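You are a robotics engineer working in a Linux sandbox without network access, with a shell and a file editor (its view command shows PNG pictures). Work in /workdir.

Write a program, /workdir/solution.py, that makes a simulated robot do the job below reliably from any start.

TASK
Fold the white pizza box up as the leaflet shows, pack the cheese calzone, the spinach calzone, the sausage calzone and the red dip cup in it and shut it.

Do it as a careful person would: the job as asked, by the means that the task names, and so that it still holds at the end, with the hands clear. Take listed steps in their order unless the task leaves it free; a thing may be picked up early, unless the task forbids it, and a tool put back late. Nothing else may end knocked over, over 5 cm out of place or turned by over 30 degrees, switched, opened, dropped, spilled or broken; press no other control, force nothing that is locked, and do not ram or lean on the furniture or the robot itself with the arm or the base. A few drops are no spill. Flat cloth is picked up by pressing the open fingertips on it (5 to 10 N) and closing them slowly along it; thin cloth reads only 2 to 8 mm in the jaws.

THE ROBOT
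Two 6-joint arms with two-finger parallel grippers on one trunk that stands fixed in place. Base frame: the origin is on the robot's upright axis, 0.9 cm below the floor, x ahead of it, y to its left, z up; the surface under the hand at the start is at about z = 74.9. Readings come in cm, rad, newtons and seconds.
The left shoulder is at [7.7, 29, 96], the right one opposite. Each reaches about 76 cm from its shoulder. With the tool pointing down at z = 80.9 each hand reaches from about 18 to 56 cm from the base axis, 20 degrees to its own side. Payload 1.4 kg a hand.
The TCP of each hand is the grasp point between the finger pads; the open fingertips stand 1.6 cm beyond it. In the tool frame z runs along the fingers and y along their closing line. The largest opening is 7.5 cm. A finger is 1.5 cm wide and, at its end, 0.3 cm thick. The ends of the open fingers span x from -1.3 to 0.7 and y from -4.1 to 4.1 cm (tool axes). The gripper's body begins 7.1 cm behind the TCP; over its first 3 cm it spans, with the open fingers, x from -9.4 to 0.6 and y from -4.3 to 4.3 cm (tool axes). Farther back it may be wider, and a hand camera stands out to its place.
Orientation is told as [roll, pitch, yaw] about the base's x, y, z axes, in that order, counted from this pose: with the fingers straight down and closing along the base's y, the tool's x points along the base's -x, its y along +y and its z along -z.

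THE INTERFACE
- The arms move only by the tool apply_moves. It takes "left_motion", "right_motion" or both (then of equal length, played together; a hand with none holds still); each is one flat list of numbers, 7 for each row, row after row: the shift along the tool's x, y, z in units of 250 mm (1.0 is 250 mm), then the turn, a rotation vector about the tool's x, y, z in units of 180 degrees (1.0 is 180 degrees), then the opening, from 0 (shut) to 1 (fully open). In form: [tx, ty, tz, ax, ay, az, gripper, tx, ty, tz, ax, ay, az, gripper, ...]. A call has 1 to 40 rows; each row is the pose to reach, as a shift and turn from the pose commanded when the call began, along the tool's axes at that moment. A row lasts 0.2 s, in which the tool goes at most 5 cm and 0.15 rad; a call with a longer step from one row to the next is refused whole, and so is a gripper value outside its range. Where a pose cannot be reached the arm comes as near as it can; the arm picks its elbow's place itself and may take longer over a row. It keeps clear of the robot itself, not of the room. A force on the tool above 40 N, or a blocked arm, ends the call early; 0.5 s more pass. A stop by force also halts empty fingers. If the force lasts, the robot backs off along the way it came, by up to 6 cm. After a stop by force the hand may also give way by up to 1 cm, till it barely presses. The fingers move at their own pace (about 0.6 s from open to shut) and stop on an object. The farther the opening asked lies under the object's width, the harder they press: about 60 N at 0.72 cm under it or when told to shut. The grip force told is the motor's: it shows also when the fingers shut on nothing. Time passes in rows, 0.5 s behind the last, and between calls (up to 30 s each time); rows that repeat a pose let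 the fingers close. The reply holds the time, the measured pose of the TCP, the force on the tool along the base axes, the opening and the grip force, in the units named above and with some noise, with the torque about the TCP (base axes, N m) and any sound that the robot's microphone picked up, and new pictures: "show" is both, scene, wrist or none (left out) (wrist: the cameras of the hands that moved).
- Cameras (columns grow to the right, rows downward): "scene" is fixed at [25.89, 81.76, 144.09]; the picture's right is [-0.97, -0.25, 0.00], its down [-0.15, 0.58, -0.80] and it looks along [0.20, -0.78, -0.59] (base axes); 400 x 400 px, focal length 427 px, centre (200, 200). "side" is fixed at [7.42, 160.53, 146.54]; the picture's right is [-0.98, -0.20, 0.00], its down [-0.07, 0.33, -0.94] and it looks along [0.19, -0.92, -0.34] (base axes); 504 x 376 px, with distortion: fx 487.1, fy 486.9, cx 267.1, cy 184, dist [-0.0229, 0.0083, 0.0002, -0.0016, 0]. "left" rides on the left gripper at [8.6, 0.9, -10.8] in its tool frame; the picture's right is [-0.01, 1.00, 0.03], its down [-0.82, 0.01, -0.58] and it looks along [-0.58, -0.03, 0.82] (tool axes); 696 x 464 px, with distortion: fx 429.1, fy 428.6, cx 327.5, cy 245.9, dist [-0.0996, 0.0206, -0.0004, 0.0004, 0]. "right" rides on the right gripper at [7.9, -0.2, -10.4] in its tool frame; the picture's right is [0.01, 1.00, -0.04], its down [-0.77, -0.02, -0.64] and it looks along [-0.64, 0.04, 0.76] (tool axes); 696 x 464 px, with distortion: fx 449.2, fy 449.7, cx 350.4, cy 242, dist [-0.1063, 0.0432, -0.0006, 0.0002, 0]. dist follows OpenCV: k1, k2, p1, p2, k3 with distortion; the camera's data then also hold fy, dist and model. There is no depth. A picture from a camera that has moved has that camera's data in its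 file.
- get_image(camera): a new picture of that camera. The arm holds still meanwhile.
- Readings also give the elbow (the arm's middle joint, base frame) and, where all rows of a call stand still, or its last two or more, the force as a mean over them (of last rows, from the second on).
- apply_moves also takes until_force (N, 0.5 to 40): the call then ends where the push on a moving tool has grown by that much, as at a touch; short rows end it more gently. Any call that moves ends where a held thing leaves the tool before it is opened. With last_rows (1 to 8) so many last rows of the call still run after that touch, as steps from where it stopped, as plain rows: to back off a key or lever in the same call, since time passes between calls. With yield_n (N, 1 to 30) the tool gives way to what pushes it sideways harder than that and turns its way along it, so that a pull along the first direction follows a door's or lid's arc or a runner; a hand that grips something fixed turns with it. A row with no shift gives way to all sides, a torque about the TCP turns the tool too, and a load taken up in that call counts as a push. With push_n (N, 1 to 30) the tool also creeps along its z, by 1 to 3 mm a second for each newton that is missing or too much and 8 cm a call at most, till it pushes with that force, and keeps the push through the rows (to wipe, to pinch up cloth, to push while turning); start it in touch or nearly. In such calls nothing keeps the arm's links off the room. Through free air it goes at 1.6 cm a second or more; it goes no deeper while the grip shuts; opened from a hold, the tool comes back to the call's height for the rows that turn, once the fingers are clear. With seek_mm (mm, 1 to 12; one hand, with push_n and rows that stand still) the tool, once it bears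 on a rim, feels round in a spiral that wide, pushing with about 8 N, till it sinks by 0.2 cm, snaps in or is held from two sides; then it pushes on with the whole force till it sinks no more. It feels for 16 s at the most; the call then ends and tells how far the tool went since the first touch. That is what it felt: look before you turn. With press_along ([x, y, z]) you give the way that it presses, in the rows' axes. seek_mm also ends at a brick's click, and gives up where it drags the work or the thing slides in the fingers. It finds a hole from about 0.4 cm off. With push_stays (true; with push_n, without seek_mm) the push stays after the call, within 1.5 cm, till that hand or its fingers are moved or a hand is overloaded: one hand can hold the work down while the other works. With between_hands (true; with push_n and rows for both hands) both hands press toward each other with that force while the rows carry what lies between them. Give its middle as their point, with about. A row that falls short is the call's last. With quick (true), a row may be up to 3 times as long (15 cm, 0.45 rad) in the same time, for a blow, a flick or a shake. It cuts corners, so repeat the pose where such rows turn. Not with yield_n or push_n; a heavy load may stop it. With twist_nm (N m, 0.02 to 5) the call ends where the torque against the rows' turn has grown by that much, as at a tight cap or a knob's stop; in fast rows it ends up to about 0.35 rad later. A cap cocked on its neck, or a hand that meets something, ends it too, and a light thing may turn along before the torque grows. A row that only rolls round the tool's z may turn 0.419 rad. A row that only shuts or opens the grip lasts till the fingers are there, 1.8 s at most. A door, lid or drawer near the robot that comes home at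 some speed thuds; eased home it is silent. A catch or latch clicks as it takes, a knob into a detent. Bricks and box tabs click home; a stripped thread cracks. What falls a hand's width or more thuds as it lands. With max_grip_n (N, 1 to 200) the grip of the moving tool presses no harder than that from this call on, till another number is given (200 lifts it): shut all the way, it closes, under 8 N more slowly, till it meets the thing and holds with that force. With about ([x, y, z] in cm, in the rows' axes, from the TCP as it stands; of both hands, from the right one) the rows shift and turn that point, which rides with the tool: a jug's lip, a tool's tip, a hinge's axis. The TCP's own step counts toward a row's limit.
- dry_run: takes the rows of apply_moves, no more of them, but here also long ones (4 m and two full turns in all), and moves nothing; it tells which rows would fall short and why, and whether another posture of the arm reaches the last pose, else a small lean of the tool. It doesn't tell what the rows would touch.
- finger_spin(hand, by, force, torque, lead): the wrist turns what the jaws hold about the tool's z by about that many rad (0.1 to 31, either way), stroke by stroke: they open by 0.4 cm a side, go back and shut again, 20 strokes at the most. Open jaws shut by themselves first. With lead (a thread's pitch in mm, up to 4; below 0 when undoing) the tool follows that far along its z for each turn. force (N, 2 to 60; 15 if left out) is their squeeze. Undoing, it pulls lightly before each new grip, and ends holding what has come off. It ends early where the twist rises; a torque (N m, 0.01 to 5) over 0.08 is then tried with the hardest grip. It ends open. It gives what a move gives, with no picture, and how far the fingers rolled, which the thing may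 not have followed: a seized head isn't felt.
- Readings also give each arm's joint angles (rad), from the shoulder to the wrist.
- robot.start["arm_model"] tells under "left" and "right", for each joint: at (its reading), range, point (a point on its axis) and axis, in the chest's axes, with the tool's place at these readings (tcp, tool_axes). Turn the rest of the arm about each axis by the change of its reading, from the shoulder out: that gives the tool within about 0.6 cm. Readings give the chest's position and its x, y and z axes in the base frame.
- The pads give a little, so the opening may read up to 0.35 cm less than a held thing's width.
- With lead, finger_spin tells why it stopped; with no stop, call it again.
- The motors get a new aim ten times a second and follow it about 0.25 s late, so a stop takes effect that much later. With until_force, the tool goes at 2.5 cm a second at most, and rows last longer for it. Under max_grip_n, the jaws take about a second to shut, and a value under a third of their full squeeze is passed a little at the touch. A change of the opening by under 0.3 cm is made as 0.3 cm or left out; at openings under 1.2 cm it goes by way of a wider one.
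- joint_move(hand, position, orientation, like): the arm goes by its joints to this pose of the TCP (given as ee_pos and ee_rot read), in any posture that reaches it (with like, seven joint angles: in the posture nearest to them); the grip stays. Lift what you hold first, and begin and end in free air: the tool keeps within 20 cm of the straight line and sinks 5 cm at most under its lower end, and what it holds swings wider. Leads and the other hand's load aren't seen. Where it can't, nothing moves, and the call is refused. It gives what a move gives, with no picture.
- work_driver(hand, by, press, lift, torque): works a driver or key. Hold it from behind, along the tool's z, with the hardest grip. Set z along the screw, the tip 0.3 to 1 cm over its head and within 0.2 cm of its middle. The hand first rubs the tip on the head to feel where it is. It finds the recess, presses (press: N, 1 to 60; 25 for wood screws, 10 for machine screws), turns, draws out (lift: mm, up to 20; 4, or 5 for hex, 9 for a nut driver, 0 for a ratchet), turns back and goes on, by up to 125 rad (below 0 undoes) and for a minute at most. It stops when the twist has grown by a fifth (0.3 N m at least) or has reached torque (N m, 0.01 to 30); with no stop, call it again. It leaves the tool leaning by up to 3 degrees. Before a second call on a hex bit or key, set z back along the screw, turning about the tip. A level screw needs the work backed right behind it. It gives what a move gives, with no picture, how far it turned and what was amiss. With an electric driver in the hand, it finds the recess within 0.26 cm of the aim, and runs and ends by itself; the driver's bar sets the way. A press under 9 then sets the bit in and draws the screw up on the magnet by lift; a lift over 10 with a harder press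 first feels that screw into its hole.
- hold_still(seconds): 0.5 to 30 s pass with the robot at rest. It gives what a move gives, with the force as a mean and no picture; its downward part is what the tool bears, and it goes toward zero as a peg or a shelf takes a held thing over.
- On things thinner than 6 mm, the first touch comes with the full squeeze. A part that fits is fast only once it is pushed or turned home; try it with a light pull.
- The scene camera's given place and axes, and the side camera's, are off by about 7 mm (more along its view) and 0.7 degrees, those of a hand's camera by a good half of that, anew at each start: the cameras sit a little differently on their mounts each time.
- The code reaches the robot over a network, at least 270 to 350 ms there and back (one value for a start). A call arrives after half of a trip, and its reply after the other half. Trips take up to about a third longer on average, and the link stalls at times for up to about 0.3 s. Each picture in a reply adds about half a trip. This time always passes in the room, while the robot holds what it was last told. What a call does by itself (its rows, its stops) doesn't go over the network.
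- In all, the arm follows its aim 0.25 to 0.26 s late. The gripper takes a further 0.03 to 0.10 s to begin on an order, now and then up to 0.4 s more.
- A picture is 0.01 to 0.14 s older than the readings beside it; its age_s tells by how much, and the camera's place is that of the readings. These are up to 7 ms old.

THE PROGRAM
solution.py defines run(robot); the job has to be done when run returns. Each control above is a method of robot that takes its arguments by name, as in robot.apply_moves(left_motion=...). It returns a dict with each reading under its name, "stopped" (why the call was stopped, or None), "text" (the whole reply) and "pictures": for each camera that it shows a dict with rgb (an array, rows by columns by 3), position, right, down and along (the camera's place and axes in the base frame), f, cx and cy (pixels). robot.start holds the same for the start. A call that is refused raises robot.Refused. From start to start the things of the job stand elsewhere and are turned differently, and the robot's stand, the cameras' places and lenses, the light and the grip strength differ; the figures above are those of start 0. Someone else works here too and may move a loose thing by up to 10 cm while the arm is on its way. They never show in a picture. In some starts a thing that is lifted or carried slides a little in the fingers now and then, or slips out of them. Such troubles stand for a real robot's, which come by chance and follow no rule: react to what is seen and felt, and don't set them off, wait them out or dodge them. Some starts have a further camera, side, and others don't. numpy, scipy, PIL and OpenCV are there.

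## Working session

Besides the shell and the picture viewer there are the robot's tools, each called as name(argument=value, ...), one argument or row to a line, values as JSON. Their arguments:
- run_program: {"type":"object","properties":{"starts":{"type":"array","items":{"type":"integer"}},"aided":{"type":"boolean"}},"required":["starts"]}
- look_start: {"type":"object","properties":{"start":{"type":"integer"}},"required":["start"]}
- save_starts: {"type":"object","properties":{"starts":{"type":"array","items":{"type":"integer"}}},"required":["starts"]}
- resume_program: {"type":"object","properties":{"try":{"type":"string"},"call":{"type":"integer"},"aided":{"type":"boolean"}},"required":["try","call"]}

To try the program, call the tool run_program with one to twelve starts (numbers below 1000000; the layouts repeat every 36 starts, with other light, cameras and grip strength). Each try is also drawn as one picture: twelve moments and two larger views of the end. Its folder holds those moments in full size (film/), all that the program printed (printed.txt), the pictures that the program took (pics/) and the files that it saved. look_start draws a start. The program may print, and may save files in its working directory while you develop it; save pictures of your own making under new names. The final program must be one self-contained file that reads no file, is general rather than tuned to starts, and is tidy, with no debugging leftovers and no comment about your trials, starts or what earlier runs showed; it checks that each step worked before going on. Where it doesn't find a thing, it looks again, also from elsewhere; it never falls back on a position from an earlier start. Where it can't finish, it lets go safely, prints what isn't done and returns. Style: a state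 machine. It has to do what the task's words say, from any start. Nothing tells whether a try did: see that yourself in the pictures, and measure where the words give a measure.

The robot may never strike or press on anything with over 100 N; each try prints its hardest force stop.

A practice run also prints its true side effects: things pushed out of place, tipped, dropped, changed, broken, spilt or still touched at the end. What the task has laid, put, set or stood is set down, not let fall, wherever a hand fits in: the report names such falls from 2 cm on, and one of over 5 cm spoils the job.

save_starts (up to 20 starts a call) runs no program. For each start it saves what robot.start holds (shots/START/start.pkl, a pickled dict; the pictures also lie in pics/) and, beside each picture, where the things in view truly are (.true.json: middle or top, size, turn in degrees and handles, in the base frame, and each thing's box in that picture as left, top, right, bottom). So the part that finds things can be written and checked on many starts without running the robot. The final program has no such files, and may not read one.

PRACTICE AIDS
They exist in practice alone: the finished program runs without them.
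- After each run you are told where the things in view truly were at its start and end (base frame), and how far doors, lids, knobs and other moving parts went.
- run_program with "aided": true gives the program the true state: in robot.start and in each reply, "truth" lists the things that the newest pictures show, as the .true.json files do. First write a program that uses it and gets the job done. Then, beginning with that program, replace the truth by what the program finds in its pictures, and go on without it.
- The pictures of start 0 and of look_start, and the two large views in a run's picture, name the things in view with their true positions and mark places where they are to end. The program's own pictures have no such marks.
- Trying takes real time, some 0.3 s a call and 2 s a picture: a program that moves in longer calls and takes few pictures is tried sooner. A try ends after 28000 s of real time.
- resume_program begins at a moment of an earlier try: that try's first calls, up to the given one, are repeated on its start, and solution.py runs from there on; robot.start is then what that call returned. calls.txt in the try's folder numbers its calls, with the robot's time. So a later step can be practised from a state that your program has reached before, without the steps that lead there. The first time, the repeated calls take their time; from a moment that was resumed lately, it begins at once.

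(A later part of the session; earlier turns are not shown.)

run_program(
  starts=[1,5,8,9,0,3,6,13,19,31,32,35],
  aided=true,
)

```text
start 1: the program ran to its end; ended at 2268 s after 722 calls; force stops 0; side effects: none; picture: runs/085_start1/film.png
truly, at the start (base frame, cm): white pizza box middle [44.6, 11.2, 73.4], turned 159.0 degrees; cheese calzone middle [59.7, -37.8, 74.3], turned -35.0 degrees; white pizza box inside top [44.6, 11.1, 73.6], turned 159.0 degrees; spinach calzone middle [69.2, 30.2, 74.3], turned 45.0 degrees; sausage calzone middle [31.9, 38.5, 74.3], turned 71.0 degrees; red dip cup middle [30.1, -39.9, 74.6], turned -95.0 degrees; white pizza box right side middle [32.6, 15.8, 73.4], turned to 0.0 degrees (shut 90.0, open 0.0); white pizza box right back ear middle [28.0, 3.4, 73.4], turned to 0.0 degrees (shut 90.0, open 0.0); white pizza box right front ear middle [37.3, 28.2, 73.4], turned to -0.0 degrees (shut 90.0, open 0.0); white pizza box back wall middle [39.9, -1.2, 73.4], turned to -0.0 degrees (shut 90.0, open 0.0); filling hopper middle [50.7, -71.5, 76.5], turned 84.0 degrees; white pizza box lid flap middle [31.1, -24.8, 73.4], turned to 0.0 degrees (shut 90.0, open 0.0); white pizza box front wall middle [49.3, 23.7, 73.4], turned to -0.0 degrees (shut 90.0, open 0.0); white pizza box wall top middle [50.4, 26.5, 73.4], turned to -0.0 degrees (shut 90.0, open 0.0); white pizza box right lid wing middle [24.2, -9.4, 73.4], turned to 0.0 degrees (shut 90.0, open 0.0); white pizza box inner wall middle [51.4, 29.3, 73.4], turned to 0.0 degrees (shut 90.0, open 0.0)
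truly, at the end (base frame, cm): white pizza box middle [40.3, 14.6, 73.4], turned 166.0 degrees; cheese calzone middle [35.9, 18.4, 74.6], turned 85.0 degrees; white pizza box inside top [40.3, 14.5, 73.6], turned 166.0 degrees; spinach calzone middle [44.5, 18.5, 74.6], turned -12.0 degrees; sausage calzone middle [35.5, 9.8, 74.6], turned -14.0 degrees; red dip cup middle [44.9, 9.7, 74.9], turned -104.0 degrees; white pizza box right front ear middle [35.7, 26.4, 76.2], turned to 89.6 degrees (shut 90.0, open 0.0); white pizza box wall top middle [42.8, 24.7, 78.8], turned to 80.5 degrees (shut 90.0, open 0.0); white pizza box front wall middle [42.8, 25.0, 76.1], turned to 89.6 degrees (shut 90.0, open 0.0); white pizza box inner wall middle [42.7, 24.3, 76.3], turned to 98.6 degrees (shut 90.0, open 0.0); white pizza box right side middle [30.4, 17.1, 76.1], turned to 88.7 degrees (shut 90.0, open 0.0); white pizza box left front ear middle [49.7, 23.0, 76.0], turned to 89.6 degrees (shut 90.0, open 0.0); white pizza box right lid wing middle [26.1, 6.1, 87.9], turned to 10.3 degrees (shut 90.0, open 0.0); white pizza box lid flap middle [37.9, 4.9, 99.7], turned to -6.5 degrees (shut 90.0, open 0.0); filling hopper middle [50.7, -71.5, 76.5], turned 84.0 degrees; white pizza box right back ear middle [30.8, 6.4, 76.2], turned to 92.0 degrees (shut 90.0, open 0.0)
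truly, parts that move: white pizza box right side turns from 90 (shut) to 0 (open) degrees: 0 at the start, 0 to 161.9 on the way, 88.7 at the end; white pizza box right back ear turns from 90 (shut) to 0 (open) degrees: 0 at the start, -78.9 to 172 on the way, 92 at the end; white pizza box right front ear turns from 90 (shut) to 0 (open) degrees: -0 at the start, -78.9 to 163.2 on the way, 89.6 at the end; white pizza box back wall turns from 90 (shut) to 0 (open) degrees: -0 at the start, -6.5 to 91.1 on the way, 51.3 at the end; white pizza box lid flap turns from 90 (shut) to 0 (open) degrees: 0 at the start, -69.8 to 138 on the way, -6.5 at the end; white pizza box front wall turns from 90 (shut) to 0 (open) degrees: -0 at the start, -9.8 to 90.5 on the way, 89.6 at the end; white pizza box wall top turns from 90 (shut) to 0 (open) degrees: -0 at the start, -0 to 90.4 on the way, 80.5 at the end; white pizza box right lid wing turns from 90 (shut) to 0 (open) degrees: 0 at the start, 0 to 146.8 on the way, 10.3 at the end
[722] END SHUT faults 3 cpu 200

start 5: the program ran to its end; ended at 1568 s after 482 calls; force stops 0; side effects: none; picture: runs/085_start5/film.png
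truly, at the start (base frame, cm): white pizza box middle [33.0, 17.0, 75.0], turned -177.0 degrees; cheese calzone middle [51.8, 42.2, 75.9], turned -169.0 degrees; white pizza box inside top [33.0, 16.8, 75.2], turned -177.0 degrees; spinach calzone middle [38.9, -45.2, 75.9], turned 125.0 degrees; sausage calzone middle [24.7, 43.5, 75.9], turned 169.0 degrees; red dip cup middle [41.9, -27.5, 76.2], turned -160.0 degrees; white pizza box right lid wing middle [22.6, -10.1, 75.0], turned to 0.0 degrees (shut 90.0, open 0.0); white pizza box front wall middle [32.3, 30.3, 75.0], turned to -0.0 degrees (shut 90.0, open 0.0); white pizza box lid middle [34.3, -9.1, 75.0], turned to 0.0 degrees (shut 90.0, open 0.0); white pizza box right back ear middle [20.9, 3.1, 75.0], turned to 0.0 degrees (shut 90.0, open 0.0); white pizza box wall top middle [32.2, 33.2, 75.0], turned to -0.0 degrees (shut 90.0, open 0.0); white pizza box back wall middle [33.7, 3.6, 75.0], turned to -0.0 degrees (shut 90.0, open 0.0); white pizza box inner wall middle [32.0, 36.2, 75.0], turned to 0.0 degrees (shut 90.0, open 0.0); white pizza box right side middle [20.2, 16.3, 75.0], turned to 0.0 degrees (shut 90.0, open 0.0); white pizza box left side middle [45.8, 17.6, 75.0], turned to 0.0 degrees (shut 90.0, open 0.0); white pizza box right front ear middle [19.5, 29.5, 75.0], turned to -0.0 degrees (shut 90.0, open 0.0)
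truly, at the end (base frame, cm): white pizza box middle [35.7, 9.5, 75.1], turned 177.0 degrees; cheese calzone middle [51.8, 42.2, 75.9], turned -169.0 degrees; white pizza box inside top [35.7, 9.3, 75.2], turned 177.0 degrees; spinach calzone middle [38.9, -45.2, 75.9], turned 125.0 degrees; sausage calzone middle [24.7, 43.5, 75.9], turned 169.0 degrees; red dip cup middle [45.7, -39.4, 76.2], turned 140.0 degrees; white pizza box lid flap middle [33.5, -28.9, 75.1], turned to 0.0 degrees (shut 90.0, open 0.0); white pizza box wall top middle [36.5, 23.5, 79.5], turned to 39.0 degrees (shut 90.0, open 0.0); white pizza box inner wall middle [36.4, 20.9, 80.5], turned to 75.6 degrees (shut 90.0, open 0.0); white pizza box right front ear middle [29.2, 20.3, 77.6], turned to 88.1 degrees (shut 90.0, open 0.0); white pizza box front wall middle [36.4, 21.8, 77.1], turned to 51.3 degrees (shut 90.0, open 0.0); white pizza box left front ear middle [43.7, 19.7, 77.9], turned to 84.1 degrees (shut 90.0, open 0.0); white pizza box right lid wing middle [22.4, -16.2, 75.1], turned to 0.1 degrees (shut 90.0, open 0.0); white pizza box lid middle [34.2, -16.6, 75.0], turned to 0.0 degrees (shut 90.0, open 0.0); white pizza box right side middle [25.6, 10.1, 77.7], turned to 91.0 degrees (shut 90.0, open 0.0); white pizza box left lid wing middle [46.0, -17.6, 75.1], turned to 0.3 degrees (shut 90.0, open 0.0)
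truly, parts that move: white pizza box right lid wing turns from 90 (shut) to 0 (open) degrees: 0 at the start, 0 to 0.1 on the way, 0.1 at the end; white pizza box front wall turns from 90 (shut) to 0 (open) degrees: -0 at the start, -14.2 to 90.6 on the way, 51.3 at the end; white pizza box lid turns from 90 (shut) to 0 (open) degrees: 0 at the start, 0 to 5.1 on the way, 0 at the end; white pizza box right back ear turns from 90 (shut) to 0 (open) degrees: 0 at the start, -76.5 to 165.7 on the way, 91.9 at the end; white pizza box wall top turns from 90 (shut) to 0 (open) degrees: -0 at the start, -0.4 to 70.6 on the way, 39 at the end; white pizza box back wall turns from 90 (shut) to 0 (open) degrees: -0 at the start, -6.3 to 3.1 on the way, -0 at the end; white pizza box inner wall turns from 90 (shut) to 0 (open) degrees: 0 at the start, 0 to 132.4 on the way, 75.6 at the end; white pizza box right side turns from 90 (shut) to 0 (open) degrees: 0 at the start, 0 to 160.6 on the way, 91 at the end
Not done: roll the front wall over the ears, fold the lid's wings and flap, pack the food, shut the lid, check the shut box. Last trouble: right arm: stopped in row 1 (left hand): the held thing left the tool; the commanded pose is now the measured one.
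[482] END FRONT faults 1 cpu 134

start 8: the program ran to its end; ended at 2215 s after 710 calls; force stops 1, the hardest at 40 N; side effects: none; picture: runs/085_start8/film.png
truly, at the start (base frame, cm): white pizza box middle [29.1, 5.8, 75.0], turned 176.0 degrees; cheese calzone middle [23.6, 37.2, 75.8], turned 95.0 degrees; white pizza box inside top [29.1, 5.6, 75.1], turned 176.0 degrees; spinach calzone middle [40.3, -55.7, 75.8], turned 40.0 degrees; sausage calzone middle [60.9, 15.9, 75.8], turned -48.0 degrees; red dip cup middle [15.9, -52.3, 76.1], turned -179.0 degrees; white pizza box right side middle [16.3, 6.7, 75.0], turned to 0.0 degrees (shut 90.0, open 0.0); white pizza box front wall middle [30.0, 19.1, 75.0], turned to -0.0 degrees (shut 90.0, open 0.0); white pizza box back wall middle [28.2, -7.5, 75.0], turned to -0.0 degrees (shut 90.0, open 0.0); white pizza box wall top middle [30.2, 22.1, 75.0], turned to -0.0 degrees (shut 90.0, open 0.0); white pizza box right front ear middle [17.3, 19.9, 75.0], turned to -0.0 degrees (shut 90.0, open 0.0); white pizza box left side middle [41.9, 4.9, 75.0], turned to 0.0 degrees (shut 90.0, open 0.0); white pizza box right back ear middle [15.4, -6.6, 75.0], turned to 0.0 degrees (shut 90.0, open 0.0); white pizza box inner wall middle [30.4, 25.0, 75.0], turned to 0.0 degrees (shut 90.0, open 0.0); filling hopper middle [37.1, -79.7, 78.1], turned 82.0 degrees; white pizza box left front ear middle [42.8, 18.1, 75.0], turned to -0.0 degrees (shut 90.0, open 0.0)
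truly, at the end (base frame, cm): white pizza box middle [44.8, 19.7, 75.0], turned 157.0 degrees; cheese calzone middle [47.9, 13.6, 76.1], turned 67.0 degrees; white pizza box inside top [44.8, 19.6, 75.1], turned 157.0 degrees; spinach calzone middle [40.6, -55.8, 75.8], turned 40.0 degrees; sausage calzone middle [49.5, 22.7, 76.1], turned -15.0 degrees; red dip cup middle [37.3, 14.9, 76.4], turned -107.0 degrees; white pizza box right front ear middle [42.1, 32.0, 77.7], turned to 89.9 degrees (shut 90.0, open 0.0); white pizza box right side middle [35.4, 23.6, 77.6], turned to 88.7 degrees (shut 90.0, open 0.0); white pizza box wall top middle [48.8, 29.3, 80.3], turned to 81.5 degrees (shut 90.0, open 0.0); white pizza box front wall middle [48.9, 29.6, 77.6], turned to 89.5 degrees (shut 90.0, open 0.0); white pizza box inner wall middle [48.7, 28.9, 77.8], turned to 97.6 degrees (shut 90.0, open 0.0); white pizza box right back ear middle [34.1, 12.9, 77.7], turned to 89.2 degrees (shut 90.0, open 0.0); white pizza box left front ear middle [55.5, 26.5, 77.7], turned to 89.6 degrees (shut 90.0, open 0.0); white pizza box right lid wing middle [28.2, 6.5, 88.4], turned to 72.8 degrees (shut 90.0, open 0.0); filling hopper middle [37.1, -79.7, 78.1], turned 82.0 degrees; white pizza box lid flap middle [35.8, -2.0, 96.7], turned to 90.6 degrees (shut 90.0, open 0.0)
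truly, parts that move: white pizza box right side turns from 90 (shut) to 0 (open) degrees: 0 at the start, 0 to 162 on the way, 88.7 at the end; white pizza box front wall turns from 90 (shut) to 0 (open) degrees: -0 at the start, -13.4 to 90.5 on the way, 89.5 at the end; white pizza box back wall turns from 90 (shut) to 0 (open) degrees: -0 at the start, -0.3 to 90.7 on the way, 39.6 at the end; white pizza box wall top turns from 90 (shut) to 0 (open) degrees: -0 at the start, -0 to 84.1 on the way, 81.5 at the end; white pizza box right front ear turns from 90 (shut) to 0 (open) degrees: -0 at the start, -78.9 to 161.2 on the way, 89.9 at the end; white pizza box left side turns from 90 (shut) to 0 (open) degrees: 0 at the start, 0 to 158.5 on the way, 88.9 at the end; white pizza box right back ear turns from 90 (shut) to 0 (open) degrees: 0 at the start, -78.9 to 170.4 on the way, 89.2 at the end; white pizza box inner wall turns from 90 (shut) to 0 (open) degrees: 0 at the start, 0 to 128.2 on the way, 97.6 at the end
[710] END SHUT faults 3 cpu 211

start 9: the program ran to its end; ended at 1772 s after 584 calls; force stops 1, the hardest at 40 N; side effects: calzone cheese was dropped, not set down; cheese calzone was let fall 8 cm into its place; picture: runs/085_start9/film.png
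truly, at the start (base frame, cm): white pizza box middle [47.8, 8.8, 75.0], turned 174.0 degrees; cheese calzone middle [28.6, 37.2, 75.9], turned 103.0 degrees; white pizza box inside top [47.8, 8.7, 75.2], turned 174.0 degrees; spinach calzone middle [31.0, 51.5, 75.9], turned -177.0 degrees; sausage calzone middle [48.7, -47.2, 75.9], turned -160.0 degrees; red dip cup middle [33.2, -33.5, 76.2], turned 53.0 degrees; white pizza box right side middle [35.0, 10.1, 75.0], turned to 0.0 degrees (shut 90.0, open 0.0); white pizza box right back ear middle [33.8, -3.1, 75.0], turned to 0.0 degrees (shut 90.0, open 0.0); white pizza box right lid wing middle [33.5, -16.4, 75.0], turned to 0.0 degrees (shut 90.0, open 0.0); white pizza box right front ear middle [36.3, 23.3, 75.0], turned to -0.0 degrees (shut 90.0, open 0.0); white pizza box back wall middle [46.5, -4.4, 75.0], turned to -0.0 degrees (shut 90.0, open 0.0); white pizza box lid middle [45.3, -17.2, 75.0], turned to 0.0 degrees (shut 90.0, open 0.0); white pizza box front wall middle [49.1, 22.1, 75.0], turned to -0.0 degrees (shut 90.0, open 0.0); white pizza box wall top middle [49.4, 25.1, 75.0], turned to -0.0 degrees (shut 90.0, open 0.0); white pizza box inner wall middle [49.6, 28.0, 75.0], turned to 0.0 degrees (shut 90.0, open 0.0); white pizza box lid flap middle [44.1, -29.5, 75.0], turned to 0.0 degrees (shut 90.0, open 0.0)
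truly, at the end (base frame, cm): white pizza box middle [43.3, 15.5, 75.0], turned 178.0 degrees; cheese calzone middle [45.3, 43.8, 75.9], turned -158.0 degrees; white pizza box inside top [43.3, 15.4, 75.2], turned 178.0 degrees; spinach calzone middle [38.4, 18.6, 76.2], turned -93.0 degrees; sausage calzone middle [48.7, -47.2, 75.9], turned -160.0 degrees; red dip cup middle [38.0, 10.3, 76.5], turned -157.0 degrees; white pizza box right front ear middle [36.5, 26.1, 77.7], turned to 89.6 degrees (shut 90.0, open 0.0); white pizza box wall top middle [43.7, 25.9, 80.4], turned to 87.8 degrees (shut 90.0, open 0.0); white pizza box front wall middle [43.8, 26.2, 77.7], turned to 89.5 degrees (shut 90.0, open 0.0); white pizza box inner wall middle [43.7, 25.5, 77.8], turned to 91.4 degrees (shut 90.0, open 0.0); white pizza box lid flap middle [42.0, -21.1, 77.2], turned to 79.5 degrees (shut 90.0, open 0.0); filling hopper middle [51.4, -59.4, 78.1], turned 64.0 degrees; white pizza box right side middle [33.2, 15.9, 77.7], turned to 89.1 degrees (shut 90.0, open 0.0); white pizza box left front ear middle [51.0, 25.6, 77.7], turned to 89.6 degrees (shut 90.0, open 0.0); white pizza box right lid wing middle [32.7, -10.6, 77.2], turned to 90.9 degrees (shut 90.0, open 0.0); yellow finger guard middle [61.6, -60.1, 78.0], turned 65.0 degrees
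truly, parts that move: white pizza box right side turns from 90 (shut) to 0 (open) degrees: 0 at the start, 0 to 161.7 on the way, 89.1 at the end; white pizza box right back ear turns from 90 (shut) to 0 (open) degrees: 0 at the start, -78.9 to 172 on the way, 90.6 at the end; white pizza box right lid wing turns from 90 (shut) to 0 (open) degrees: 0 at the start, 0 to 172 on the way, 90.9 at the end; white pizza box right front ear turns from 90 (shut) to 0 (open) degrees: -0 at the start, -78.9 to 172 on the way, 89.6 at the end; white pizza box back wall turns from 90 (shut) to 0 (open) degrees: -0 at the start, -0.1 to 2.5 on the way, 0 at the end; white pizza box lid turns from 90 (shut) to 0 (open) degrees: 0 at the start, 0 to 0.2 on the way, -0 at the end; white pizza box front wall turns from 90 (shut) to 0 (open) degrees: -0 at the start, -11.4 to 90.6 on the way, 89.5 at the end; white pizza box wall top turns from 90 (shut) to 0 (open) degrees: -0 at the start, -0.2 to 89.7 on the way, 87.8 at the end
[584] END PACK faults 3 cpu 136

start 0: the program ran to its end; ended at 1894 s after 604 calls; force stops 0; side effects: none; picture: runs/085_start0/film.png
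truly, at the start (base frame, cm): white pizza box middle [38.6, 2.3, 75.1], turned 165.0 degrees; cheese calzone middle [63.3, 34.3, 75.9], turned 14.0 degrees; white pizza box inside top [38.5, 2.2, 75.2], turned 165.0 degrees; spinach calzone middle [59.8, -45.5, 75.9], turned 137.0 degrees; sausage calzone middle [36.9, 34.8, 75.9], turned -119.0 degrees; red dip cup middle [25.4, -41.6, 76.2], turned 39.0 degrees; white pizza box right front ear middle [29.7, 18.5, 75.1], turned to -0.0 degrees (shut 90.0, open 0.0); white pizza box lid middle [31.8, -22.9, 75.1], turned to 0.0 degrees (shut 90.0, open 0.0); white pizza box back wall middle [35.1, -10.5, 75.1], turned to -0.0 degrees (shut 90.0, open 0.0); white pizza box right side middle [26.2, 5.7, 75.1], turned to 0.0 degrees (shut 90.0, open 0.0); white pizza box right lid wing middle [20.3, -20.2, 75.1], turned to 0.0 degrees (shut 90.0, open 0.0); white pizza box right back ear middle [22.8, -7.1, 75.1], turned to 0.0 degrees (shut 90.0, open 0.0); white pizza box front wall middle [42.0, 15.2, 75.1], turned to -0.0 degrees (shut 90.0, open 0.0); white pizza box wall top middle [42.8, 18.1, 75.1], turned to -0.0 degrees (shut 90.0, open 0.0); white pizza box inner wall middle [43.6, 20.9, 75.1], turned to 0.0 degrees (shut 90.0, open 0.0); white pizza box left lid wing middle [43.1, -26.3, 75.1], turned to 0.0 degrees (shut 90.0, open 0.0)
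truly, at the end (base frame, cm): white pizza box middle [43.4, 15.5, 75.1], turned 179.0 degrees; cheese calzone middle [46.2, 20.4, 76.2], turned 7.0 degrees; white pizza box inside top [43.4, 15.4, 75.2], turned 179.0 degrees; spinach calzone middle [40.0, 10.1, 76.2], turned -180.0 degrees; sausage calzone middle [38.4, 19.0, 76.2], turned 92.0 degrees; red dip cup middle [48.6, 10.4, 76.5], turned 7.0 degrees; white pizza box right front ear middle [36.2, 26.0, 77.7], turned to 89.6 degrees (shut 90.0, open 0.0); white pizza box wall top middle [43.5, 25.9, 80.4], turned to 88.4 degrees (shut 90.0, open 0.0); white pizza box front wall middle [43.5, 26.2, 77.7], turned to 89.5 degrees (shut 90.0, open 0.0); white pizza box inner wall middle [43.5, 25.5, 77.8], turned to 90.8 degrees (shut 90.0, open 0.0); white pizza box lid flap middle [43.5, 25.1, 77.5], turned to 86.3 degrees (shut 90.0, open 0.0); white pizza box right side middle [33.2, 15.6, 77.7], turned to 89.6 degrees (shut 90.0, open 0.0); white pizza box right lid wing middle [33.6, 15.3, 77.9], turned to 88.1 degrees (shut 90.0, open 0.0); white pizza box left front ear middle [50.7, 25.8, 77.7], turned to 89.6 degrees (shut 90.0, open 0.0); white pizza box lid middle [43.4, 14.9, 80.0], turned to 93.6 degrees (shut 90.0, open 0.0); white pizza box left lid wing middle [53.1, 15.1, 77.9], turned to 89.9 degrees (shut 90.0, open 0.0)
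truly, parts that move: white pizza box right front ear turns from 90 (shut) to 0 (open) degrees: -0 at the start, -76.8 to 159.4 on the way, 89.6 at the end; white pizza box lid turns from 90 (shut) to 0 (open) degrees: 0 at the start, -3.8 to 93.6 on the way, 93.6 at the end; white pizza box back wall turns from 90 (shut) to 0 (open) degrees: -0 at the start, -0.3 to 90.5 on the way, 88.2 at the end; white pizza box right side turns from 90 (shut) to 0 (open) degrees: 0 at the start, 0 to 161.4 on the way, 89.6 at the end; white pizza box right lid wing turns from 90 (shut) to 0 (open) degrees: 0 at the start, 0 to 159.9 on the way, 88.1 at the end; white pizza box right back ear turns from 90 (shut) to 0 (open) degrees: 0 at the start, -78.9 to 161.3 on the way, 89.5 at the end; white pizza box front wall turns from 90 (shut) to 0 (open) degrees: -0 at the start, -10.8 to 90.5 on the way, 89.5 at the end; white pizza box wall top turns from 90 (shut) to 0 (open) degrees: -0 at the start, -0.4 to 90.3 on the way, 88.4 at the end
[604] END CHECK faults 0 cpu 185

start 3: the program ran to its end; ended at 1990 s after 638 calls; force stops 0; side effects: none; picture: runs/085_start3/film.png
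truly, at the start (base frame, cm): white pizza box middle [42.3, 1.0, 75.1], turned 167.0 degrees; cheese calzone middle [54.0, -54.3, 76.0], turned 153.0 degrees; white pizza box inside top [42.3, 0.8, 75.3], turned 167.0 degrees; spinach calzone middle [75.6, 29.1, 76.0], turned -4.0 degrees; sausage calzone middle [49.2, 38.9, 76.0], turned -42.0 degrees; red dip cup middle [24.9, -39.3, 76.3], turned 67.0 degrees; white pizza box right front ear middle [32.7, 16.7, 75.1], turned to -0.0 degrees (shut 90.0, open 0.0); white pizza box right back ear middle [26.9, -9.1, 75.1], turned to 0.0 degrees (shut 90.0, open 0.0); white pizza box right side middle [29.8, 3.8, 75.1], turned to 0.0 degrees (shut 90.0, open 0.0); white pizza box right lid wing middle [25.0, -22.2, 75.1], turned to 0.0 degrees (shut 90.0, open 0.0); white pizza box front wall middle [45.2, 14.0, 75.1], turned to -0.0 degrees (shut 90.0, open 0.0); white pizza box back wall middle [39.4, -12.0, 75.1], turned to -0.0 degrees (shut 90.0, open 0.0); white pizza box wall top middle [45.9, 16.9, 75.1], turned to -0.0 degrees (shut 90.0, open 0.0); white pizza box inner wall middle [46.5, 19.8, 75.1], turned to 0.0 degrees (shut 90.0, open 0.0); white pizza box lid middle [36.6, -24.5, 75.1], turned to 0.0 degrees (shut 90.0, open 0.0); white pizza box left front ear middle [57.7, 11.1, 75.1], turned to -0.0 degrees (shut 90.0, open 0.0)
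truly, at the end (base frame, cm): white pizza box middle [44.0, 15.0, 75.1], turned -179.0 degrees; cheese calzone middle [39.4, 17.5, 76.3], turned -83.0 degrees; white pizza box inside top [44.0, 14.8, 75.3], turned -179.0 degrees; spinach calzone middle [47.5, 20.1, 76.3], turned 1.0 degrees; sausage calzone middle [40.9, 9.2, 76.3], turned 1.0 degrees; red dip cup middle [49.2, 10.3, 76.6], turned 7.0 degrees; white pizza box right front ear middle [36.6, 25.3, 77.8], turned to 89.6 degrees (shut 90.0, open 0.0); white pizza box wall top middle [43.8, 25.4, 80.5], turned to 81.8 degrees (shut 90.0, open 0.0); white pizza box front wall middle [43.8, 25.7, 77.8], turned to 89.5 degrees (shut 90.0, open 0.0); white pizza box inner wall middle [43.8, 25.0, 77.9], turned to 97.4 degrees (shut 90.0, open 0.0); white pizza box lid flap middle [43.8, 24.6, 77.6], turned to 86.4 degrees (shut 90.0, open 0.0); white pizza box right side middle [33.8, 14.9, 77.8], turned to 89.6 degrees (shut 90.0, open 0.0); white pizza box left front ear middle [51.1, 25.4, 77.8], turned to 89.6 degrees (shut 90.0, open 0.0); white pizza box right lid wing middle [34.2, 14.5, 78.0], turned to 88.1 degrees (shut 90.0, open 0.0); white pizza box lid middle [44.0, 14.4, 80.1], turned to 93.5 degrees (shut 90.0, open 0.0); filling hopper middle [44.2, -77.1, 78.2], turned 64.0 degrees
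truly, parts that move: white pizza box right front ear turns from 90 (shut) to 0 (open) degrees: -0 at the start, -65.6 to 164.6 on the way, 89.6 at the end; white pizza box right back ear turns from 90 (shut) to 0 (open) degrees: 0 at the start, -75.5 to 171.8 on the way, 90.6 at the end; white pizza box right side turns from 90 (shut) to 0 (open) degrees: 0 at the start, 0 to 160 on the way, 89.6 at the end; white pizza box right lid wing turns from 90 (shut) to 0 (open) degrees: 0 at the start, 0 to 160.5 on the way, 88.1 at the end; white pizza box front wall turns from 90 (shut) to 0 (open) degrees: -0 at the start, -9.4 to 90.5 on the way, 89.5 at the end; white pizza box back wall turns from 90 (shut) to 0 (open) degrees: -0 at the start, -0.1 to 90.5 on the way, 88.3 at the end; white pizza box wall top turns from 90 (shut) to 0 (open) degrees: -0 at the start, -0.4 to 83.3 on the way, 81.8 at the end; white pizza box inner wall turns from 90 (shut) to 0 (open) degrees: 0 at the start, 0 to 126 on the way, 97.4 at the end
[638] END CHECK faults 0 cpu 164

start 6: the program ran to its end; ended at 2345 s after 746 calls; force stops 0; side effects: none; picture: runs/085_start6/film.png
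truly, at the start (base frame, cm): white pizza box middle [43.3, -10.7, 73.7], turned 155.0 degrees; cheese calzone middle [39.5, 21.7, 74.5], turned 51.0 degrees; white pizza box inside top [43.2, -10.9, 73.8], turned 155.0 degrees; spinach calzone middle [45.3, -64.2, 74.5], turned 74.0 degrees; sausage calzone middle [55.2, 15.6, 74.5], turned -79.0 degrees; red dip cup middle [25.7, -58.2, 74.8], turned 47.0 degrees; white pizza box right side middle [31.6, -5.4, 73.7], turned to 0.0 degrees (shut 90.0, open 0.0); white pizza box right front ear middle [37.1, 6.7, 73.7], turned to -0.0 degrees (shut 90.0, open 0.0); white pizza box lid flap middle [27.3, -45.7, 73.7], turned to 0.0 degrees (shut 90.0, open 0.0); white pizza box right back ear middle [26.1, -17.4, 73.7], turned to 0.0 degrees (shut 90.0, open 0.0); white pizza box front wall middle [48.8, 1.4, 73.7], turned to -0.0 degrees (shut 90.0, open 0.0); white pizza box wall top middle [50.1, 4.1, 73.7], turned to -0.0 degrees (shut 90.0, open 0.0); white pizza box inner wall middle [51.3, 6.8, 73.7], turned to 0.0 degrees (shut 90.0, open 0.0); white pizza box back wall middle [37.7, -22.8, 73.7], turned to -0.0 degrees (shut 90.0, open 0.0); white pizza box lid middle [32.4, -34.5, 73.7], turned to 0.0 degrees (shut 90.0, open 0.0); white pizza box left lid wing middle [43.0, -39.7, 73.7], turned to 0.0 degrees (shut 90.0, open 0.0)
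truly, at the end (base frame, cm): white pizza box middle [45.0, 26.9, 73.7], turned -180.0 degrees; cheese calzone middle [47.8, 32.3, 74.8], turned 0.0 degrees; white pizza box inside top [45.0, 26.8, 73.8], turned -180.0 degrees; spinach calzone middle [39.7, 29.7, 74.8], turned -83.0 degrees; sausage calzone middle [41.8, 21.2, 74.8], turned 1.0 degrees; red dip cup middle [50.1, 21.1, 75.1], turned 107.0 degrees; white pizza box right front ear middle [37.6, 37.2, 76.4], turned to 89.6 degrees (shut 90.0, open 0.0); white pizza box wall top middle [44.9, 37.3, 79.0], turned to 87.2 degrees (shut 90.0, open 0.0); white pizza box front wall middle [44.9, 37.6, 76.3], turned to 89.5 degrees (shut 90.0, open 0.0); white pizza box right side middle [34.8, 26.9, 76.3], turned to 89.0 degrees (shut 90.0, open 0.0); white pizza box inner wall middle [44.9, 36.9, 76.4], turned to 92.0 degrees (shut 90.0, open 0.0); white pizza box left front ear middle [52.1, 37.4, 76.4], turned to 89.6 degrees (shut 90.0, open 0.0); white pizza box right back ear middle [37.8, 16.5, 76.4], turned to 87.8 degrees (shut 90.0, open 0.0); white pizza box left side middle [55.2, 27.0, 76.3], turned to 89.1 degrees (shut 90.0, open 0.0); white pizza box right lid wing middle [34.5, 7.5, 86.6], turned to 63.5 degrees (shut 90.0, open 0.0); white pizza box back wall middle [45.1, 14.2, 75.3], turned to 37.5 degrees (shut 90.0, open 0.0)
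truly, parts that move: white pizza box right side turns from 90 (shut) to 0 (open) degrees: 0 at the start, 0 to 161.5 on the way, 89 at the end; white pizza box right front ear turns from 90 (shut) to 0 (open) degrees: -0 at the start, -78.9 to 159.4 on the way, 89.6 at the end; white pizza box lid flap turns from 90 (shut) to 0 (open) degrees: 0 at the start, 0 to 169.1 on the way, 88.8 at the end; white pizza box right back ear turns from 90 (shut) to 0 (open) degrees: 0 at the start, -78.9 to 166.4 on the way, 87.8 at the end; white pizza box front wall turns from 90 (shut) to 0 (open) degrees: -0 at the start, -5.8 to 90.5 on the way, 89.5 at the end; white pizza box wall top turns from 90 (shut) to 0 (open) degrees: -0 at the start, -0.5 to 89.3 on the way, 87.2 at the end; white pizza box inner wall turns from 90 (shut) to 0 (open) degrees: 0 at the start, 0 to 125.1 on the way, 92 at the end; white pizza box back wall turns from 90 (shut) to 0 (open) degrees: -0 at the start, -0.3 to 90.6 on the way, 37.5 at the end
[746] END SHUT faults 3 cpu 241

start 13: the program ran to its end; ended at 1915 s after 614 calls; force stops 0; side effects: none; picture: runs/085_start13/film.png
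truly, at the start (base frame, cm): white pizza box middle [45.4, 5.5, 74.2], turned -177.0 degrees; cheese calzone middle [24.8, 33.7, 75.1], turned -105.0 degrees; white pizza box inside top [45.4, 5.4, 74.4], turned -177.0 degrees; spinach calzone middle [63.7, -50.8, 75.1], turned 0.0 degrees; sausage calzone middle [57.8, 42.8, 75.1], turned 89.0 degrees; red dip cup middle [51.8, -41.0, 75.4], turned -89.0 degrees; white pizza box right side middle [32.6, 4.8, 74.2], turned to 0.0 degrees (shut 90.0, open 0.0); white pizza box right front ear middle [31.8, 18.0, 74.2], turned to -0.0 degrees (shut 90.0, open 0.0); white pizza box front wall middle [44.6, 18.8, 74.2], turned to -0.0 degrees (shut 90.0, open 0.0); white pizza box wall top middle [44.4, 21.8, 74.2], turned to -0.0 degrees (shut 90.0, open 0.0); white pizza box inner wall middle [44.2, 24.8, 74.2], turned to 0.0 degrees (shut 90.0, open 0.0); white pizza box right back ear middle [33.4, -8.4, 74.2], turned to 0.0 degrees (shut 90.0, open 0.0); white pizza box back wall middle [46.2, -7.8, 74.2], turned to -0.0 degrees (shut 90.0, open 0.0); white pizza box lid flap middle [47.7, -32.9, 74.2], turned to 0.0 degrees (shut 90.0, open 0.0); white pizza box left side middle [58.2, 6.3, 74.2], turned to 0.0 degrees (shut 90.0, open 0.0); white pizza box left front ear middle [57.4, 19.5, 74.2], turned to -0.0 degrees (shut 90.0, open 0.0)
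truly, at the end (base frame, cm): white pizza box middle [44.5, 13.1, 74.2], turned 177.0 degrees; cheese calzone middle [47.3, 17.9, 75.4], turned 176.0 degrees; white pizza box inside top [44.5, 13.0, 74.4], turned 177.0 degrees; spinach calzone middle [71.2, -50.7, 75.1], turned 0.0 degrees; sausage calzone middle [39.8, 15.9, 75.4], turned -94.0 degrees; red dip cup middle [38.8, 7.8, 75.7], turned -32.0 degrees; white pizza box right front ear middle [37.8, 23.9, 76.9], turned to 89.6 degrees (shut 90.0, open 0.0); white pizza box wall top middle [45.0, 23.5, 79.5], turned to 86.6 degrees (shut 90.0, open 0.0); white pizza box lid flap middle [42.5, -23.7, 76.3], turned to 73.6 degrees (shut 90.0, open 0.0); white pizza box front wall middle [45.0, 23.8, 76.9], turned to 89.5 degrees (shut 90.0, open 0.0); white pizza box inner wall middle [45.0, 23.1, 76.9], turned to 92.6 degrees (shut 90.0, open 0.0); white pizza box right side middle [34.3, 13.7, 76.9], turned to 89.0 degrees (shut 90.0, open 0.0); white pizza box left front ear middle [52.3, 23.1, 76.9], turned to 89.6 degrees (shut 90.0, open 0.0); white pizza box right lid wing middle [33.0, -12.8, 76.3], turned to 79.7 degrees (shut 90.0, open 0.0); white pizza box lid middle [43.1, -12.9, 74.2], turned to -0.0 degrees (shut 90.0, open 0.0); white pizza box left lid wing middle [52.9, -13.8, 76.3], turned to 85.9 degrees (shut 90.0, open 0.0)
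truly, parts that move: white pizza box right side turns from 90 (shut) to 0 (open) degrees: 0 at the start, 0 to 161.4 on the way, 89 at the end; white pizza box right front ear turns from 90 (shut) to 0 (open) degrees: -0 at the start, -78.9 to 163.2 on the way, 89.6 at the end; white pizza box front wall turns from 90 (shut) to 0 (open) degrees: -0 at the start, -11.6 to 90.5 on the way, 89.5 at the end; white pizza box wall top turns from 90 (shut) to 0 (open) degrees: -0 at the start, -0.4 to 88.5 on the way, 86.6 at the end; white pizza box inner wall turns from 90 (shut) to 0 (open) degrees: 0 at the start, 0 to 124.8 on the way, 92.6 at the end; white pizza box right back ear turns from 90 (shut) to 0 (open) degrees: 0 at the start, -78.9 to 172 on the way, 90.7 at the end; white pizza box back wall turns from 90 (shut) to 0 (open) degrees: -0 at the start, -0.2 to 2.5 on the way, 0 at the end; white pizza box lid flap turns from 90 (shut) to 0 (open) degrees: 0 at the start, 0 to 148.7 on the way, 73.6 at the end
Not done: pack the food, shut the lid, check the shut box. Last trouble: left arm: stopped in row 2 (left hand): the held thing left the tool; the commanded pose is now the measured one.
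[614] END PACK faults 2 cpu 152

start 19: the program ran to its end; ended at 2183 s after 712 calls; force stops 0; side effects: none; picture: runs/085_start19/film.png
truly, at the start (base frame, cm): white pizza box middle [49.1, 9.8, 74.9], turned 173.0 degrees; cheese calzone middle [46.2, 35.3, 75.8], turned -166.0 degrees; white pizza box inside top [49.1, 9.6, 75.1], turned 173.0 degrees; spinach calzone middle [65.7, 48.4, 75.8], turned 109.0 degrees; sausage calzone middle [65.0, -41.9, 75.8], turned 44.0 degrees; red dip cup middle [66.8, -30.0, 76.1], turned -57.0 degrees; white pizza box right back ear middle [34.8, -1.9, 74.9], turned to 0.0 degrees (shut 90.0, open 0.0); white pizza box right lid wing middle [34.3, -15.1, 74.9], turned to 0.0 degrees (shut 90.0, open 0.0); white pizza box right side middle [36.4, 11.3, 74.9], turned to 0.0 degrees (shut 90.0, open 0.0); white pizza box back wall middle [47.5, -3.4, 74.9], turned to -0.0 degrees (shut 90.0, open 0.0); white pizza box lid middle [46.0, -16.1, 74.9], turned to 0.0 degrees (shut 90.0, open 0.0); white pizza box lid flap middle [44.6, -28.4, 74.9], turned to 0.0 degrees (shut 90.0, open 0.0); white pizza box right front ear middle [37.9, 24.5, 74.9], turned to -0.0 degrees (shut 90.0, open 0.0); white pizza box left lid wing middle [57.7, -17.9, 74.9], turned to 0.0 degrees (shut 90.0, open 0.0); white pizza box inner wall middle [51.4, 28.9, 74.9], turned to -0.0 degrees (shut 90.0, open 0.0); white pizza box left back ear middle [60.2, -4.9, 74.9], turned to 0.0 degrees (shut 90.0, open 0.0)
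truly, at the end (base frame, cm): white pizza box middle [43.2, 14.6, 74.9], turned 176.0 degrees; cheese calzone middle [45.5, 48.2, 75.8], turned 149.0 degrees; white pizza box inside top [43.2, 14.5, 75.1], turned 176.0 degrees; spinach calzone middle [65.7, 48.4, 75.8], turned 109.0 degrees; sausage calzone middle [65.0, -41.9, 75.8], turned 44.0 degrees; red dip cup middle [66.8, -30.0, 76.1], turned -57.0 degrees; white pizza box right front ear middle [36.7, 25.4, 77.6], turned to 89.6 degrees (shut 90.0, open 0.0); white pizza box wall top middle [43.9, 25.0, 80.2], turned to 91.0 degrees (shut 90.0, open 0.0); white pizza box front wall middle [43.9, 25.3, 77.6], turned to 89.5 degrees (shut 90.0, open 0.0); white pizza box inner wall middle [43.9, 24.6, 77.6], turned to 88.2 degrees (shut 90.0, open 0.0); white pizza box lid flap middle [40.9, -22.1, 77.1], turned to 75.5 degrees (shut 90.0, open 0.0); white pizza box right side middle [33.1, 15.3, 77.6], turned to 89.3 degrees (shut 90.0, open 0.0); white pizza box left front ear middle [51.0, 24.5, 77.5], turned to 89.6 degrees (shut 90.0, open 0.0); white pizza box right lid wing middle [31.2, -11.1, 76.9], turned to 72.6 degrees (shut 90.0, open 0.0); white pizza box lid middle [41.6, -11.4, 74.9], turned to 0.0 degrees (shut 90.0, open 0.0); white pizza box left side middle [53.3, 14.0, 77.6], turned to 91.1 degrees (shut 90.0, open 0.0)
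truly, parts that move: white pizza box right back ear turns from 90 (shut) to 0 (open) degrees: 0 at the start, -78.9 to 169.6 on the way, 88.8 at the end; white pizza box right lid wing turns from 90 (shut) to 0 (open) degrees: 0 at the start, 0 to 126.4 on the way, 72.6 at the end; white pizza box right side turns from 90 (shut) to 0 (open) degrees: 0 at the start, 0 to 161.9 on the way, 89.3 at the end; white pizza box back wall turns from 90 (shut) to 0 (open) degrees: -0 at the start, -0.5 to 1.8 on the way, -0 at the end; white pizza box lid turns from 90 (shut) to 0 (open) degrees: 0 at the start, -0.1 to 0.1 on the way, 0 at the end; white pizza box lid flap turns from 90 (shut) to 0 (open) degrees: 0 at the start, 0 to 124.3 on the way, 75.5 at the end; white pizza box right front ear turns from 90 (shut) to 0 (open) degrees: -0 at the start, -78.9 to 159.5 on the way, 89.6 at the end; white pizza box left lid wing turns from 90 (shut) to 0 (open) degrees: 0 at the start, 0 to 172 on the way, 93.4 at the end
Not done: fold the lid's wings and flap, pack the food, shut the lid, check the shut box. Last trouble: it did not work in several tries.
[712] END FLAPS faults 0 cpu 191

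start 31: the program ran to its end; ended at 2470 s after 796 calls; force stops 0; side effects: none; picture: runs/085_start31/film.png
truly, at the start (base frame, cm): white pizza box middle [43.9, -0.5, 74.9], turned 178.0 degrees; cheese calzone middle [25.8, 35.8, 75.8], turned -81.0 degrees; white pizza box inside top [43.8, -0.7, 75.0], turned 178.0 degrees; spinach calzone middle [65.2, -23.2, 75.8], turned 101.0 degrees; sausage calzone middle [50.8, 43.5, 75.8], turned -128.0 degrees; red dip cup middle [62.9, -49.6, 76.0], turned -151.0 degrees; white pizza box right front ear middle [31.6, 13.3, 74.9], turned to -0.0 degrees (shut 90.0, open 0.0); white pizza box front wall middle [44.4, 12.8, 74.9], turned to -0.0 degrees (shut 90.0, open 0.0); white pizza box wall top middle [44.6, 15.8, 74.9], turned to -0.0 degrees (shut 90.0, open 0.0); white pizza box right side middle [31.1, 0.1, 74.9], turned to 0.0 degrees (shut 90.0, open 0.0); white pizza box inner wall middle [44.7, 18.7, 74.9], turned to 0.0 degrees (shut 90.0, open 0.0); white pizza box lid flap middle [42.2, -38.9, 74.9], turned to 0.0 degrees (shut 90.0, open 0.0); white pizza box right lid wing middle [30.9, -26.4, 74.9], turned to 0.0 degrees (shut 90.0, open 0.0); white pizza box lid middle [42.7, -26.6, 74.9], turned to 0.0 degrees (shut 90.0, open 0.0); white pizza box left front ear middle [57.2, 12.2, 74.9], turned to -0.0 degrees (shut 90.0, open 0.0); white pizza box right back ear middle [30.5, -13.2, 74.9], turned to 0.0 degrees (shut 90.0, open 0.0)
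truly, at the end (base frame, cm): white pizza box middle [43.3, 9.0, 74.9], turned 178.0 degrees; cheese calzone middle [38.1, 12.2, 76.1], turned -92.0 degrees; white pizza box inside top [43.3, 8.8, 75.0], turned 178.0 degrees; spinach calzone middle [39.5, 2.8, 76.1], turned 179.0 degrees; sausage calzone middle [48.1, 6.0, 76.1], turned 84.0 degrees; red dip cup middle [48.2, 13.2, 76.3], turned -63.0 degrees; white pizza box right front ear middle [36.5, 19.6, 77.6], turned to 89.9 degrees (shut 90.0, open 0.0); white pizza box wall top middle [43.7, 19.3, 80.2], turned to 82.4 degrees (shut 90.0, open 0.0); white pizza box lid flap middle [42.4, -14.2, 97.3], turned to 81.8 degrees (shut 90.0, open 0.0); white pizza box front wall middle [43.7, 19.6, 77.6], turned to 89.5 degrees (shut 90.0, open 0.0); white pizza box inner wall middle [43.7, 18.9, 77.7], turned to 96.8 degrees (shut 90.0, open 0.0); white pizza box right lid wing middle [32.4, -8.8, 88.5], turned to 75.4 degrees (shut 90.0, open 0.0); white pizza box left front ear middle [51.0, 19.0, 77.6], turned to 89.6 degrees (shut 90.0, open 0.0); white pizza box lid middle [42.5, -10.8, 87.1], turned to 18.9 degrees (shut 90.0, open 0.0); white pizza box right side middle [33.1, 9.4, 77.6], turned to 88.7 degrees (shut 90.0, open 0.0); white pizza box left lid wing middle [52.3, -9.5, 88.5], turned to 90.4 degrees (shut 90.0, open 0.0)
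truly, parts that move: white pizza box right front ear turns from 90 (shut) to 0 (open) degrees: -0 at the start, -78.9 to 157.3 on the way, 89.9 at the end; white pizza box front wall turns from 90 (shut) to 0 (open) degrees: -0 at the start, -5.9 to 90.5 on the way, 89.5 at the end; white pizza box wall top turns from 90 (shut) to 0 (open) degrees: -0 at the start, -0.4 to 91.6 on the way, 82.4 at the end; white pizza box right side turns from 90 (shut) to 0 (open) degrees: 0 at the start, 0 to 161.7 on the way, 88.7 at the end; white pizza box inner wall turns from 90 (shut) to 0 (open) degrees: 0 at the start, -0.1 to 129 on the way, 96.8 at the end; white pizza box lid flap turns from 90 (shut) to 0 (open) degrees: 0 at the start, 0 to 156.8 on the way, 81.8 at the end; white pizza box right lid wing turns from 90 (shut) to 0 (open) degrees: 0 at the start, 0 to 123.2 on the way, 75.4 at the end; white pizza box lid turns from 90 (shut) to 0 (open) degrees: 0 at the start, -3.9 to 40.2 on the way, 18.9 at the end
Not done: shut the lid, check the shut box. Last trouble: right arm: stopped in row 1 (left hand): the held thing left the tool; the commanded pose is now the measured one.
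[796] END SHUT faults 2 cpu 210

start 32: the program ran to its end; ended at 1771 s after 598 calls; force stops 0; side effects: none; picture: runs/085_start32/film.png
truly, at the start (base frame, cm): white pizza box middle [42.4, -8.6, 73.4], turned -173.0 degrees; cheese calzone middle [74.1, 15.5, 74.3], turned -101.0 degrees; white pizza box inside top [42.4, -8.8, 73.5], turned -173.0 degrees; spinach calzone middle [43.1, -61.0, 74.3], turned 81.0 degrees; sausage calzone middle [43.6, 25.1, 74.3], turned -7.0 degrees; red dip cup middle [26.1, -40.1, 74.5], turned -7.0 degrees; white pizza box right front ear middle [28.0, 3.0, 73.4], turned to -0.0 degrees (shut 90.0, open 0.0); white pizza box right back ear middle [31.3, -23.3, 73.4], turned to 0.0 degrees (shut 90.0, open 0.0); white pizza box wall top middle [40.4, 7.6, 73.4], turned to -0.0 degrees (shut 90.0, open 0.0); white pizza box front wall middle [40.7, 4.6, 73.4], turned to -0.0 degrees (shut 90.0, open 0.0); white pizza box inner wall middle [40.0, 10.5, 73.4], turned to 0.0 degrees (shut 90.0, open 0.0); white pizza box right side middle [29.6, -10.1, 73.4], turned to 0.0 degrees (shut 90.0, open 0.0); white pizza box right lid wing middle [33.8, -36.3, 73.4], turned to 0.0 degrees (shut 90.0, open 0.0); white pizza box back wall middle [44.0, -21.8, 73.4], turned to -0.0 degrees (shut 90.0, open 0.0); white pizza box lid middle [45.5, -34.5, 73.4], turned to 0.0 degrees (shut 90.0, open 0.0); white pizza box left front ear middle [53.5, 6.1, 73.4], turned to -0.0 degrees (shut 90.0, open 0.0)
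truly, at the end (base frame, cm): white pizza box middle [37.8, 16.0, 73.4], turned 164.0 degrees; cheese calzone middle [74.1, 15.5, 74.3], turned -101.0 degrees; white pizza box inside top [37.8, 15.8, 73.5], turned 164.0 degrees; spinach calzone middle [43.1, -61.0, 74.3], turned 81.0 degrees; sausage calzone middle [29.8, -51.2, 74.3], turned 180.0 degrees; red dip cup middle [26.1, -40.1, 74.5], turned -7.0 degrees; white pizza box right front ear middle [33.9, 28.0, 75.9], turned to 88.5 degrees (shut 90.0, open 0.0); white pizza box wall top middle [41.7, 29.4, 77.9], turned to 32.8 degrees (shut 90.0, open 0.0); white pizza box inner wall middle [41.0, 27.0, 79.0], turned to 77.6 degrees (shut 90.0, open 0.0); white pizza box front wall middle [41.2, 27.8, 75.5], turned to 52.2 degrees (shut 90.0, open 0.0); white pizza box right side middle [28.2, 18.8, 76.0], turned to 91.6 degrees (shut 90.0, open 0.0); white pizza box lid flap middle [27.2, -21.0, 73.4], turned to 0.0 degrees (shut 90.0, open 0.0); white pizza box left front ear middle [47.6, 24.0, 75.9], turned to 88.5 degrees (shut 90.0, open 0.0); white pizza box right back ear middle [28.1, 7.9, 75.9], turned to 86.9 degrees (shut 90.0, open 0.0); white pizza box left lid wing middle [41.8, -12.7, 73.4], turned to 0.3 degrees (shut 90.0, open 0.0); white pizza box left side middle [47.5, 13.2, 76.0], turned to 91.6 degrees (shut 90.0, open 0.0)
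truly, parts that move: white pizza box right front ear turns from 90 (shut) to 0 (open) degrees: -0 at the start, -77.9 to 157.8 on the way, 88.5 at the end; white pizza box right back ear turns from 90 (shut) to 0 (open) degrees: 0 at the start, -77.9 to 166.5 on the way, 86.9 at the end; white pizza box wall top turns from 90 (shut) to 0 (open) degrees: -0 at the start, -12.9 to 70.3 on the way, 32.8 at the end; white pizza box front wall turns from 90 (shut) to 0 (open) degrees: -0 at the start, -9.6 to 90.7 on the way, 52.2 at the end; white pizza box inner wall turns from 90 (shut) to 0 (open) degrees: 0 at the start, 0 to 131.1 on the way, 77.6 at the end; white pizza box right side turns from 90 (shut) to 0 (open) degrees: 0 at the start, 0 to 161 on the way, 91.6 at the end; white pizza box right lid wing turns from 90 (shut) to 0 (open) degrees: 0 at the start, 0 to 0.1 on the way, 0.1 at the end; white pizza box back wall turns from 90 (shut) to 0 (open) degrees: -0 at the start, -0.4 to 2.1 on the way, 0 at the end
Not done: roll the front wall over the ears, fold the lid's wings and flap, pack the food, shut the lid, check the shut box. Last trouble: right arm: stopped in row 1 (left hand): the held thing left the tool; the commanded pose is now the measured one.
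[598] END FRONT faults 1 cpu 123

start 35: the program ran to its end; ended at 2370 s after 780 calls; force stops 0; side effects: none; picture: runs/085_start35/film.png
truly, at the start (base frame, cm): white pizza box middle [51.0, 15.6, 74.6], turned 176.0 degrees; cheese calzone middle [45.9, 46.6, 75.4], turned 45.0 degrees; white pizza box inside top [51.0, 15.4, 74.7], turned 176.0 degrees; spinach calzone middle [70.9, 42.2, 75.4], turned 132.0 degrees; sausage calzone middle [42.7, -33.0, 75.4], turned -145.0 degrees; red dip cup middle [52.8, -47.5, 75.7], turned 81.0 degrees; white pizza box right lid wing middle [37.4, -10.0, 74.6], turned to 0.0 degrees (shut 90.0, open 0.0); white pizza box right side middle [38.2, 16.5, 74.6], turned to 0.0 degrees (shut 90.0, open 0.0); white pizza box right front ear middle [39.2, 29.7, 74.6], turned to -0.0 degrees (shut 90.0, open 0.0); white pizza box right back ear middle [37.3, 3.3, 74.6], turned to 0.0 degrees (shut 90.0, open 0.0); white pizza box lid middle [49.2, -10.5, 74.6], turned to 0.0 degrees (shut 90.0, open 0.0); white pizza box front wall middle [51.9, 28.9, 74.6], turned to -0.0 degrees (shut 90.0, open 0.0); white pizza box wall top middle [52.1, 31.9, 74.6], turned to -0.0 degrees (shut 90.0, open 0.0); white pizza box lid flap middle [48.4, -22.8, 74.6], turned to 0.0 degrees (shut 90.0, open 0.0); white pizza box inner wall middle [52.3, 34.8, 74.6], turned to 0.0 degrees (shut 90.0, open 0.0); white pizza box back wall middle [50.1, 2.3, 74.6], turned to -0.0 degrees (shut 90.0, open 0.0)
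truly, at the end (base frame, cm): white pizza box middle [42.5, 9.6, 74.6], turned 175.0 degrees; cheese calzone middle [37.7, 13.8, 75.7], turned -96.0 degrees; white pizza box inside top [42.4, 9.4, 74.7], turned 175.0 degrees; spinach calzone middle [47.2, 6.3, 75.7], turned 83.0 degrees; sausage calzone middle [46.4, 14.6, 75.7], turned -5.0 degrees; red dip cup middle [36.8, 4.8, 76.0], turned -165.0 degrees; white pizza box right front ear middle [36.2, 20.6, 77.2], turned to 89.6 degrees (shut 90.0, open 0.0); white pizza box wall top middle [43.4, 19.9, 79.9], turned to 79.5 degrees (shut 90.0, open 0.0); white pizza box front wall middle [43.4, 20.2, 77.2], turned to 89.6 degrees (shut 90.0, open 0.0); white pizza box inner wall middle [43.4, 19.5, 77.4], turned to 99.6 degrees (shut 90.0, open 0.0); white pizza box lid flap middle [43.3, 19.1, 77.0], turned to 85.7 degrees (shut 90.0, open 0.0); white pizza box left front ear middle [50.6, 19.2, 77.2], turned to 89.6 degrees (shut 90.0, open 0.0); white pizza box right side middle [32.3, 10.6, 77.2], turned to 89.6 degrees (shut 90.0, open 0.0); white pizza box right lid wing middle [32.7, 10.1, 77.4], turned to 88.1 degrees (shut 90.0, open 0.0); white pizza box lid middle [42.4, 8.9, 79.5], turned to 94.1 degrees (shut 90.0, open 0.0)
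truly, parts that move: white pizza box right lid wing turns from 90 (shut) to 0 (open) degrees: 0 at the start, -0.1 to 162.6 on the way, 88.1 at the end; white pizza box right side turns from 90 (shut) to 0 (open) degrees: 0 at the start, 0 to 160.8 on the way, 89.6 at the end; white pizza box right front ear turns from 90 (shut) to 0 (open) degrees: -0 at the start, -77.9 to 172 on the way, 89.6 at the end; white pizza box right back ear turns from 90 (shut) to 0 (open) degrees: 0 at the start, -77.8 to 172 on the way, 89.8 at the end; white pizza box lid turns from 90 (shut) to 0 (open) degrees: 0 at the start, -3.7 to 94.1 on the way, 94.1 at the end; white pizza box front wall turns from 90 (shut) to 0 (open) degrees: -0 at the start, -13.2 to 90.6 on the way, 89.6 at the end; white pizza box wall top turns from 90 (shut) to 0 (open) degrees: -0 at the start, -5.8 to 82.3 on the way, 79.5 at the end; white pizza box lid flap turns from 90 (shut) to 0 (open) degrees: 0 at the start, 0 to 142.2 on the way, 85.7 at the end
[780] END CHECK faults 2 cpu 233
```

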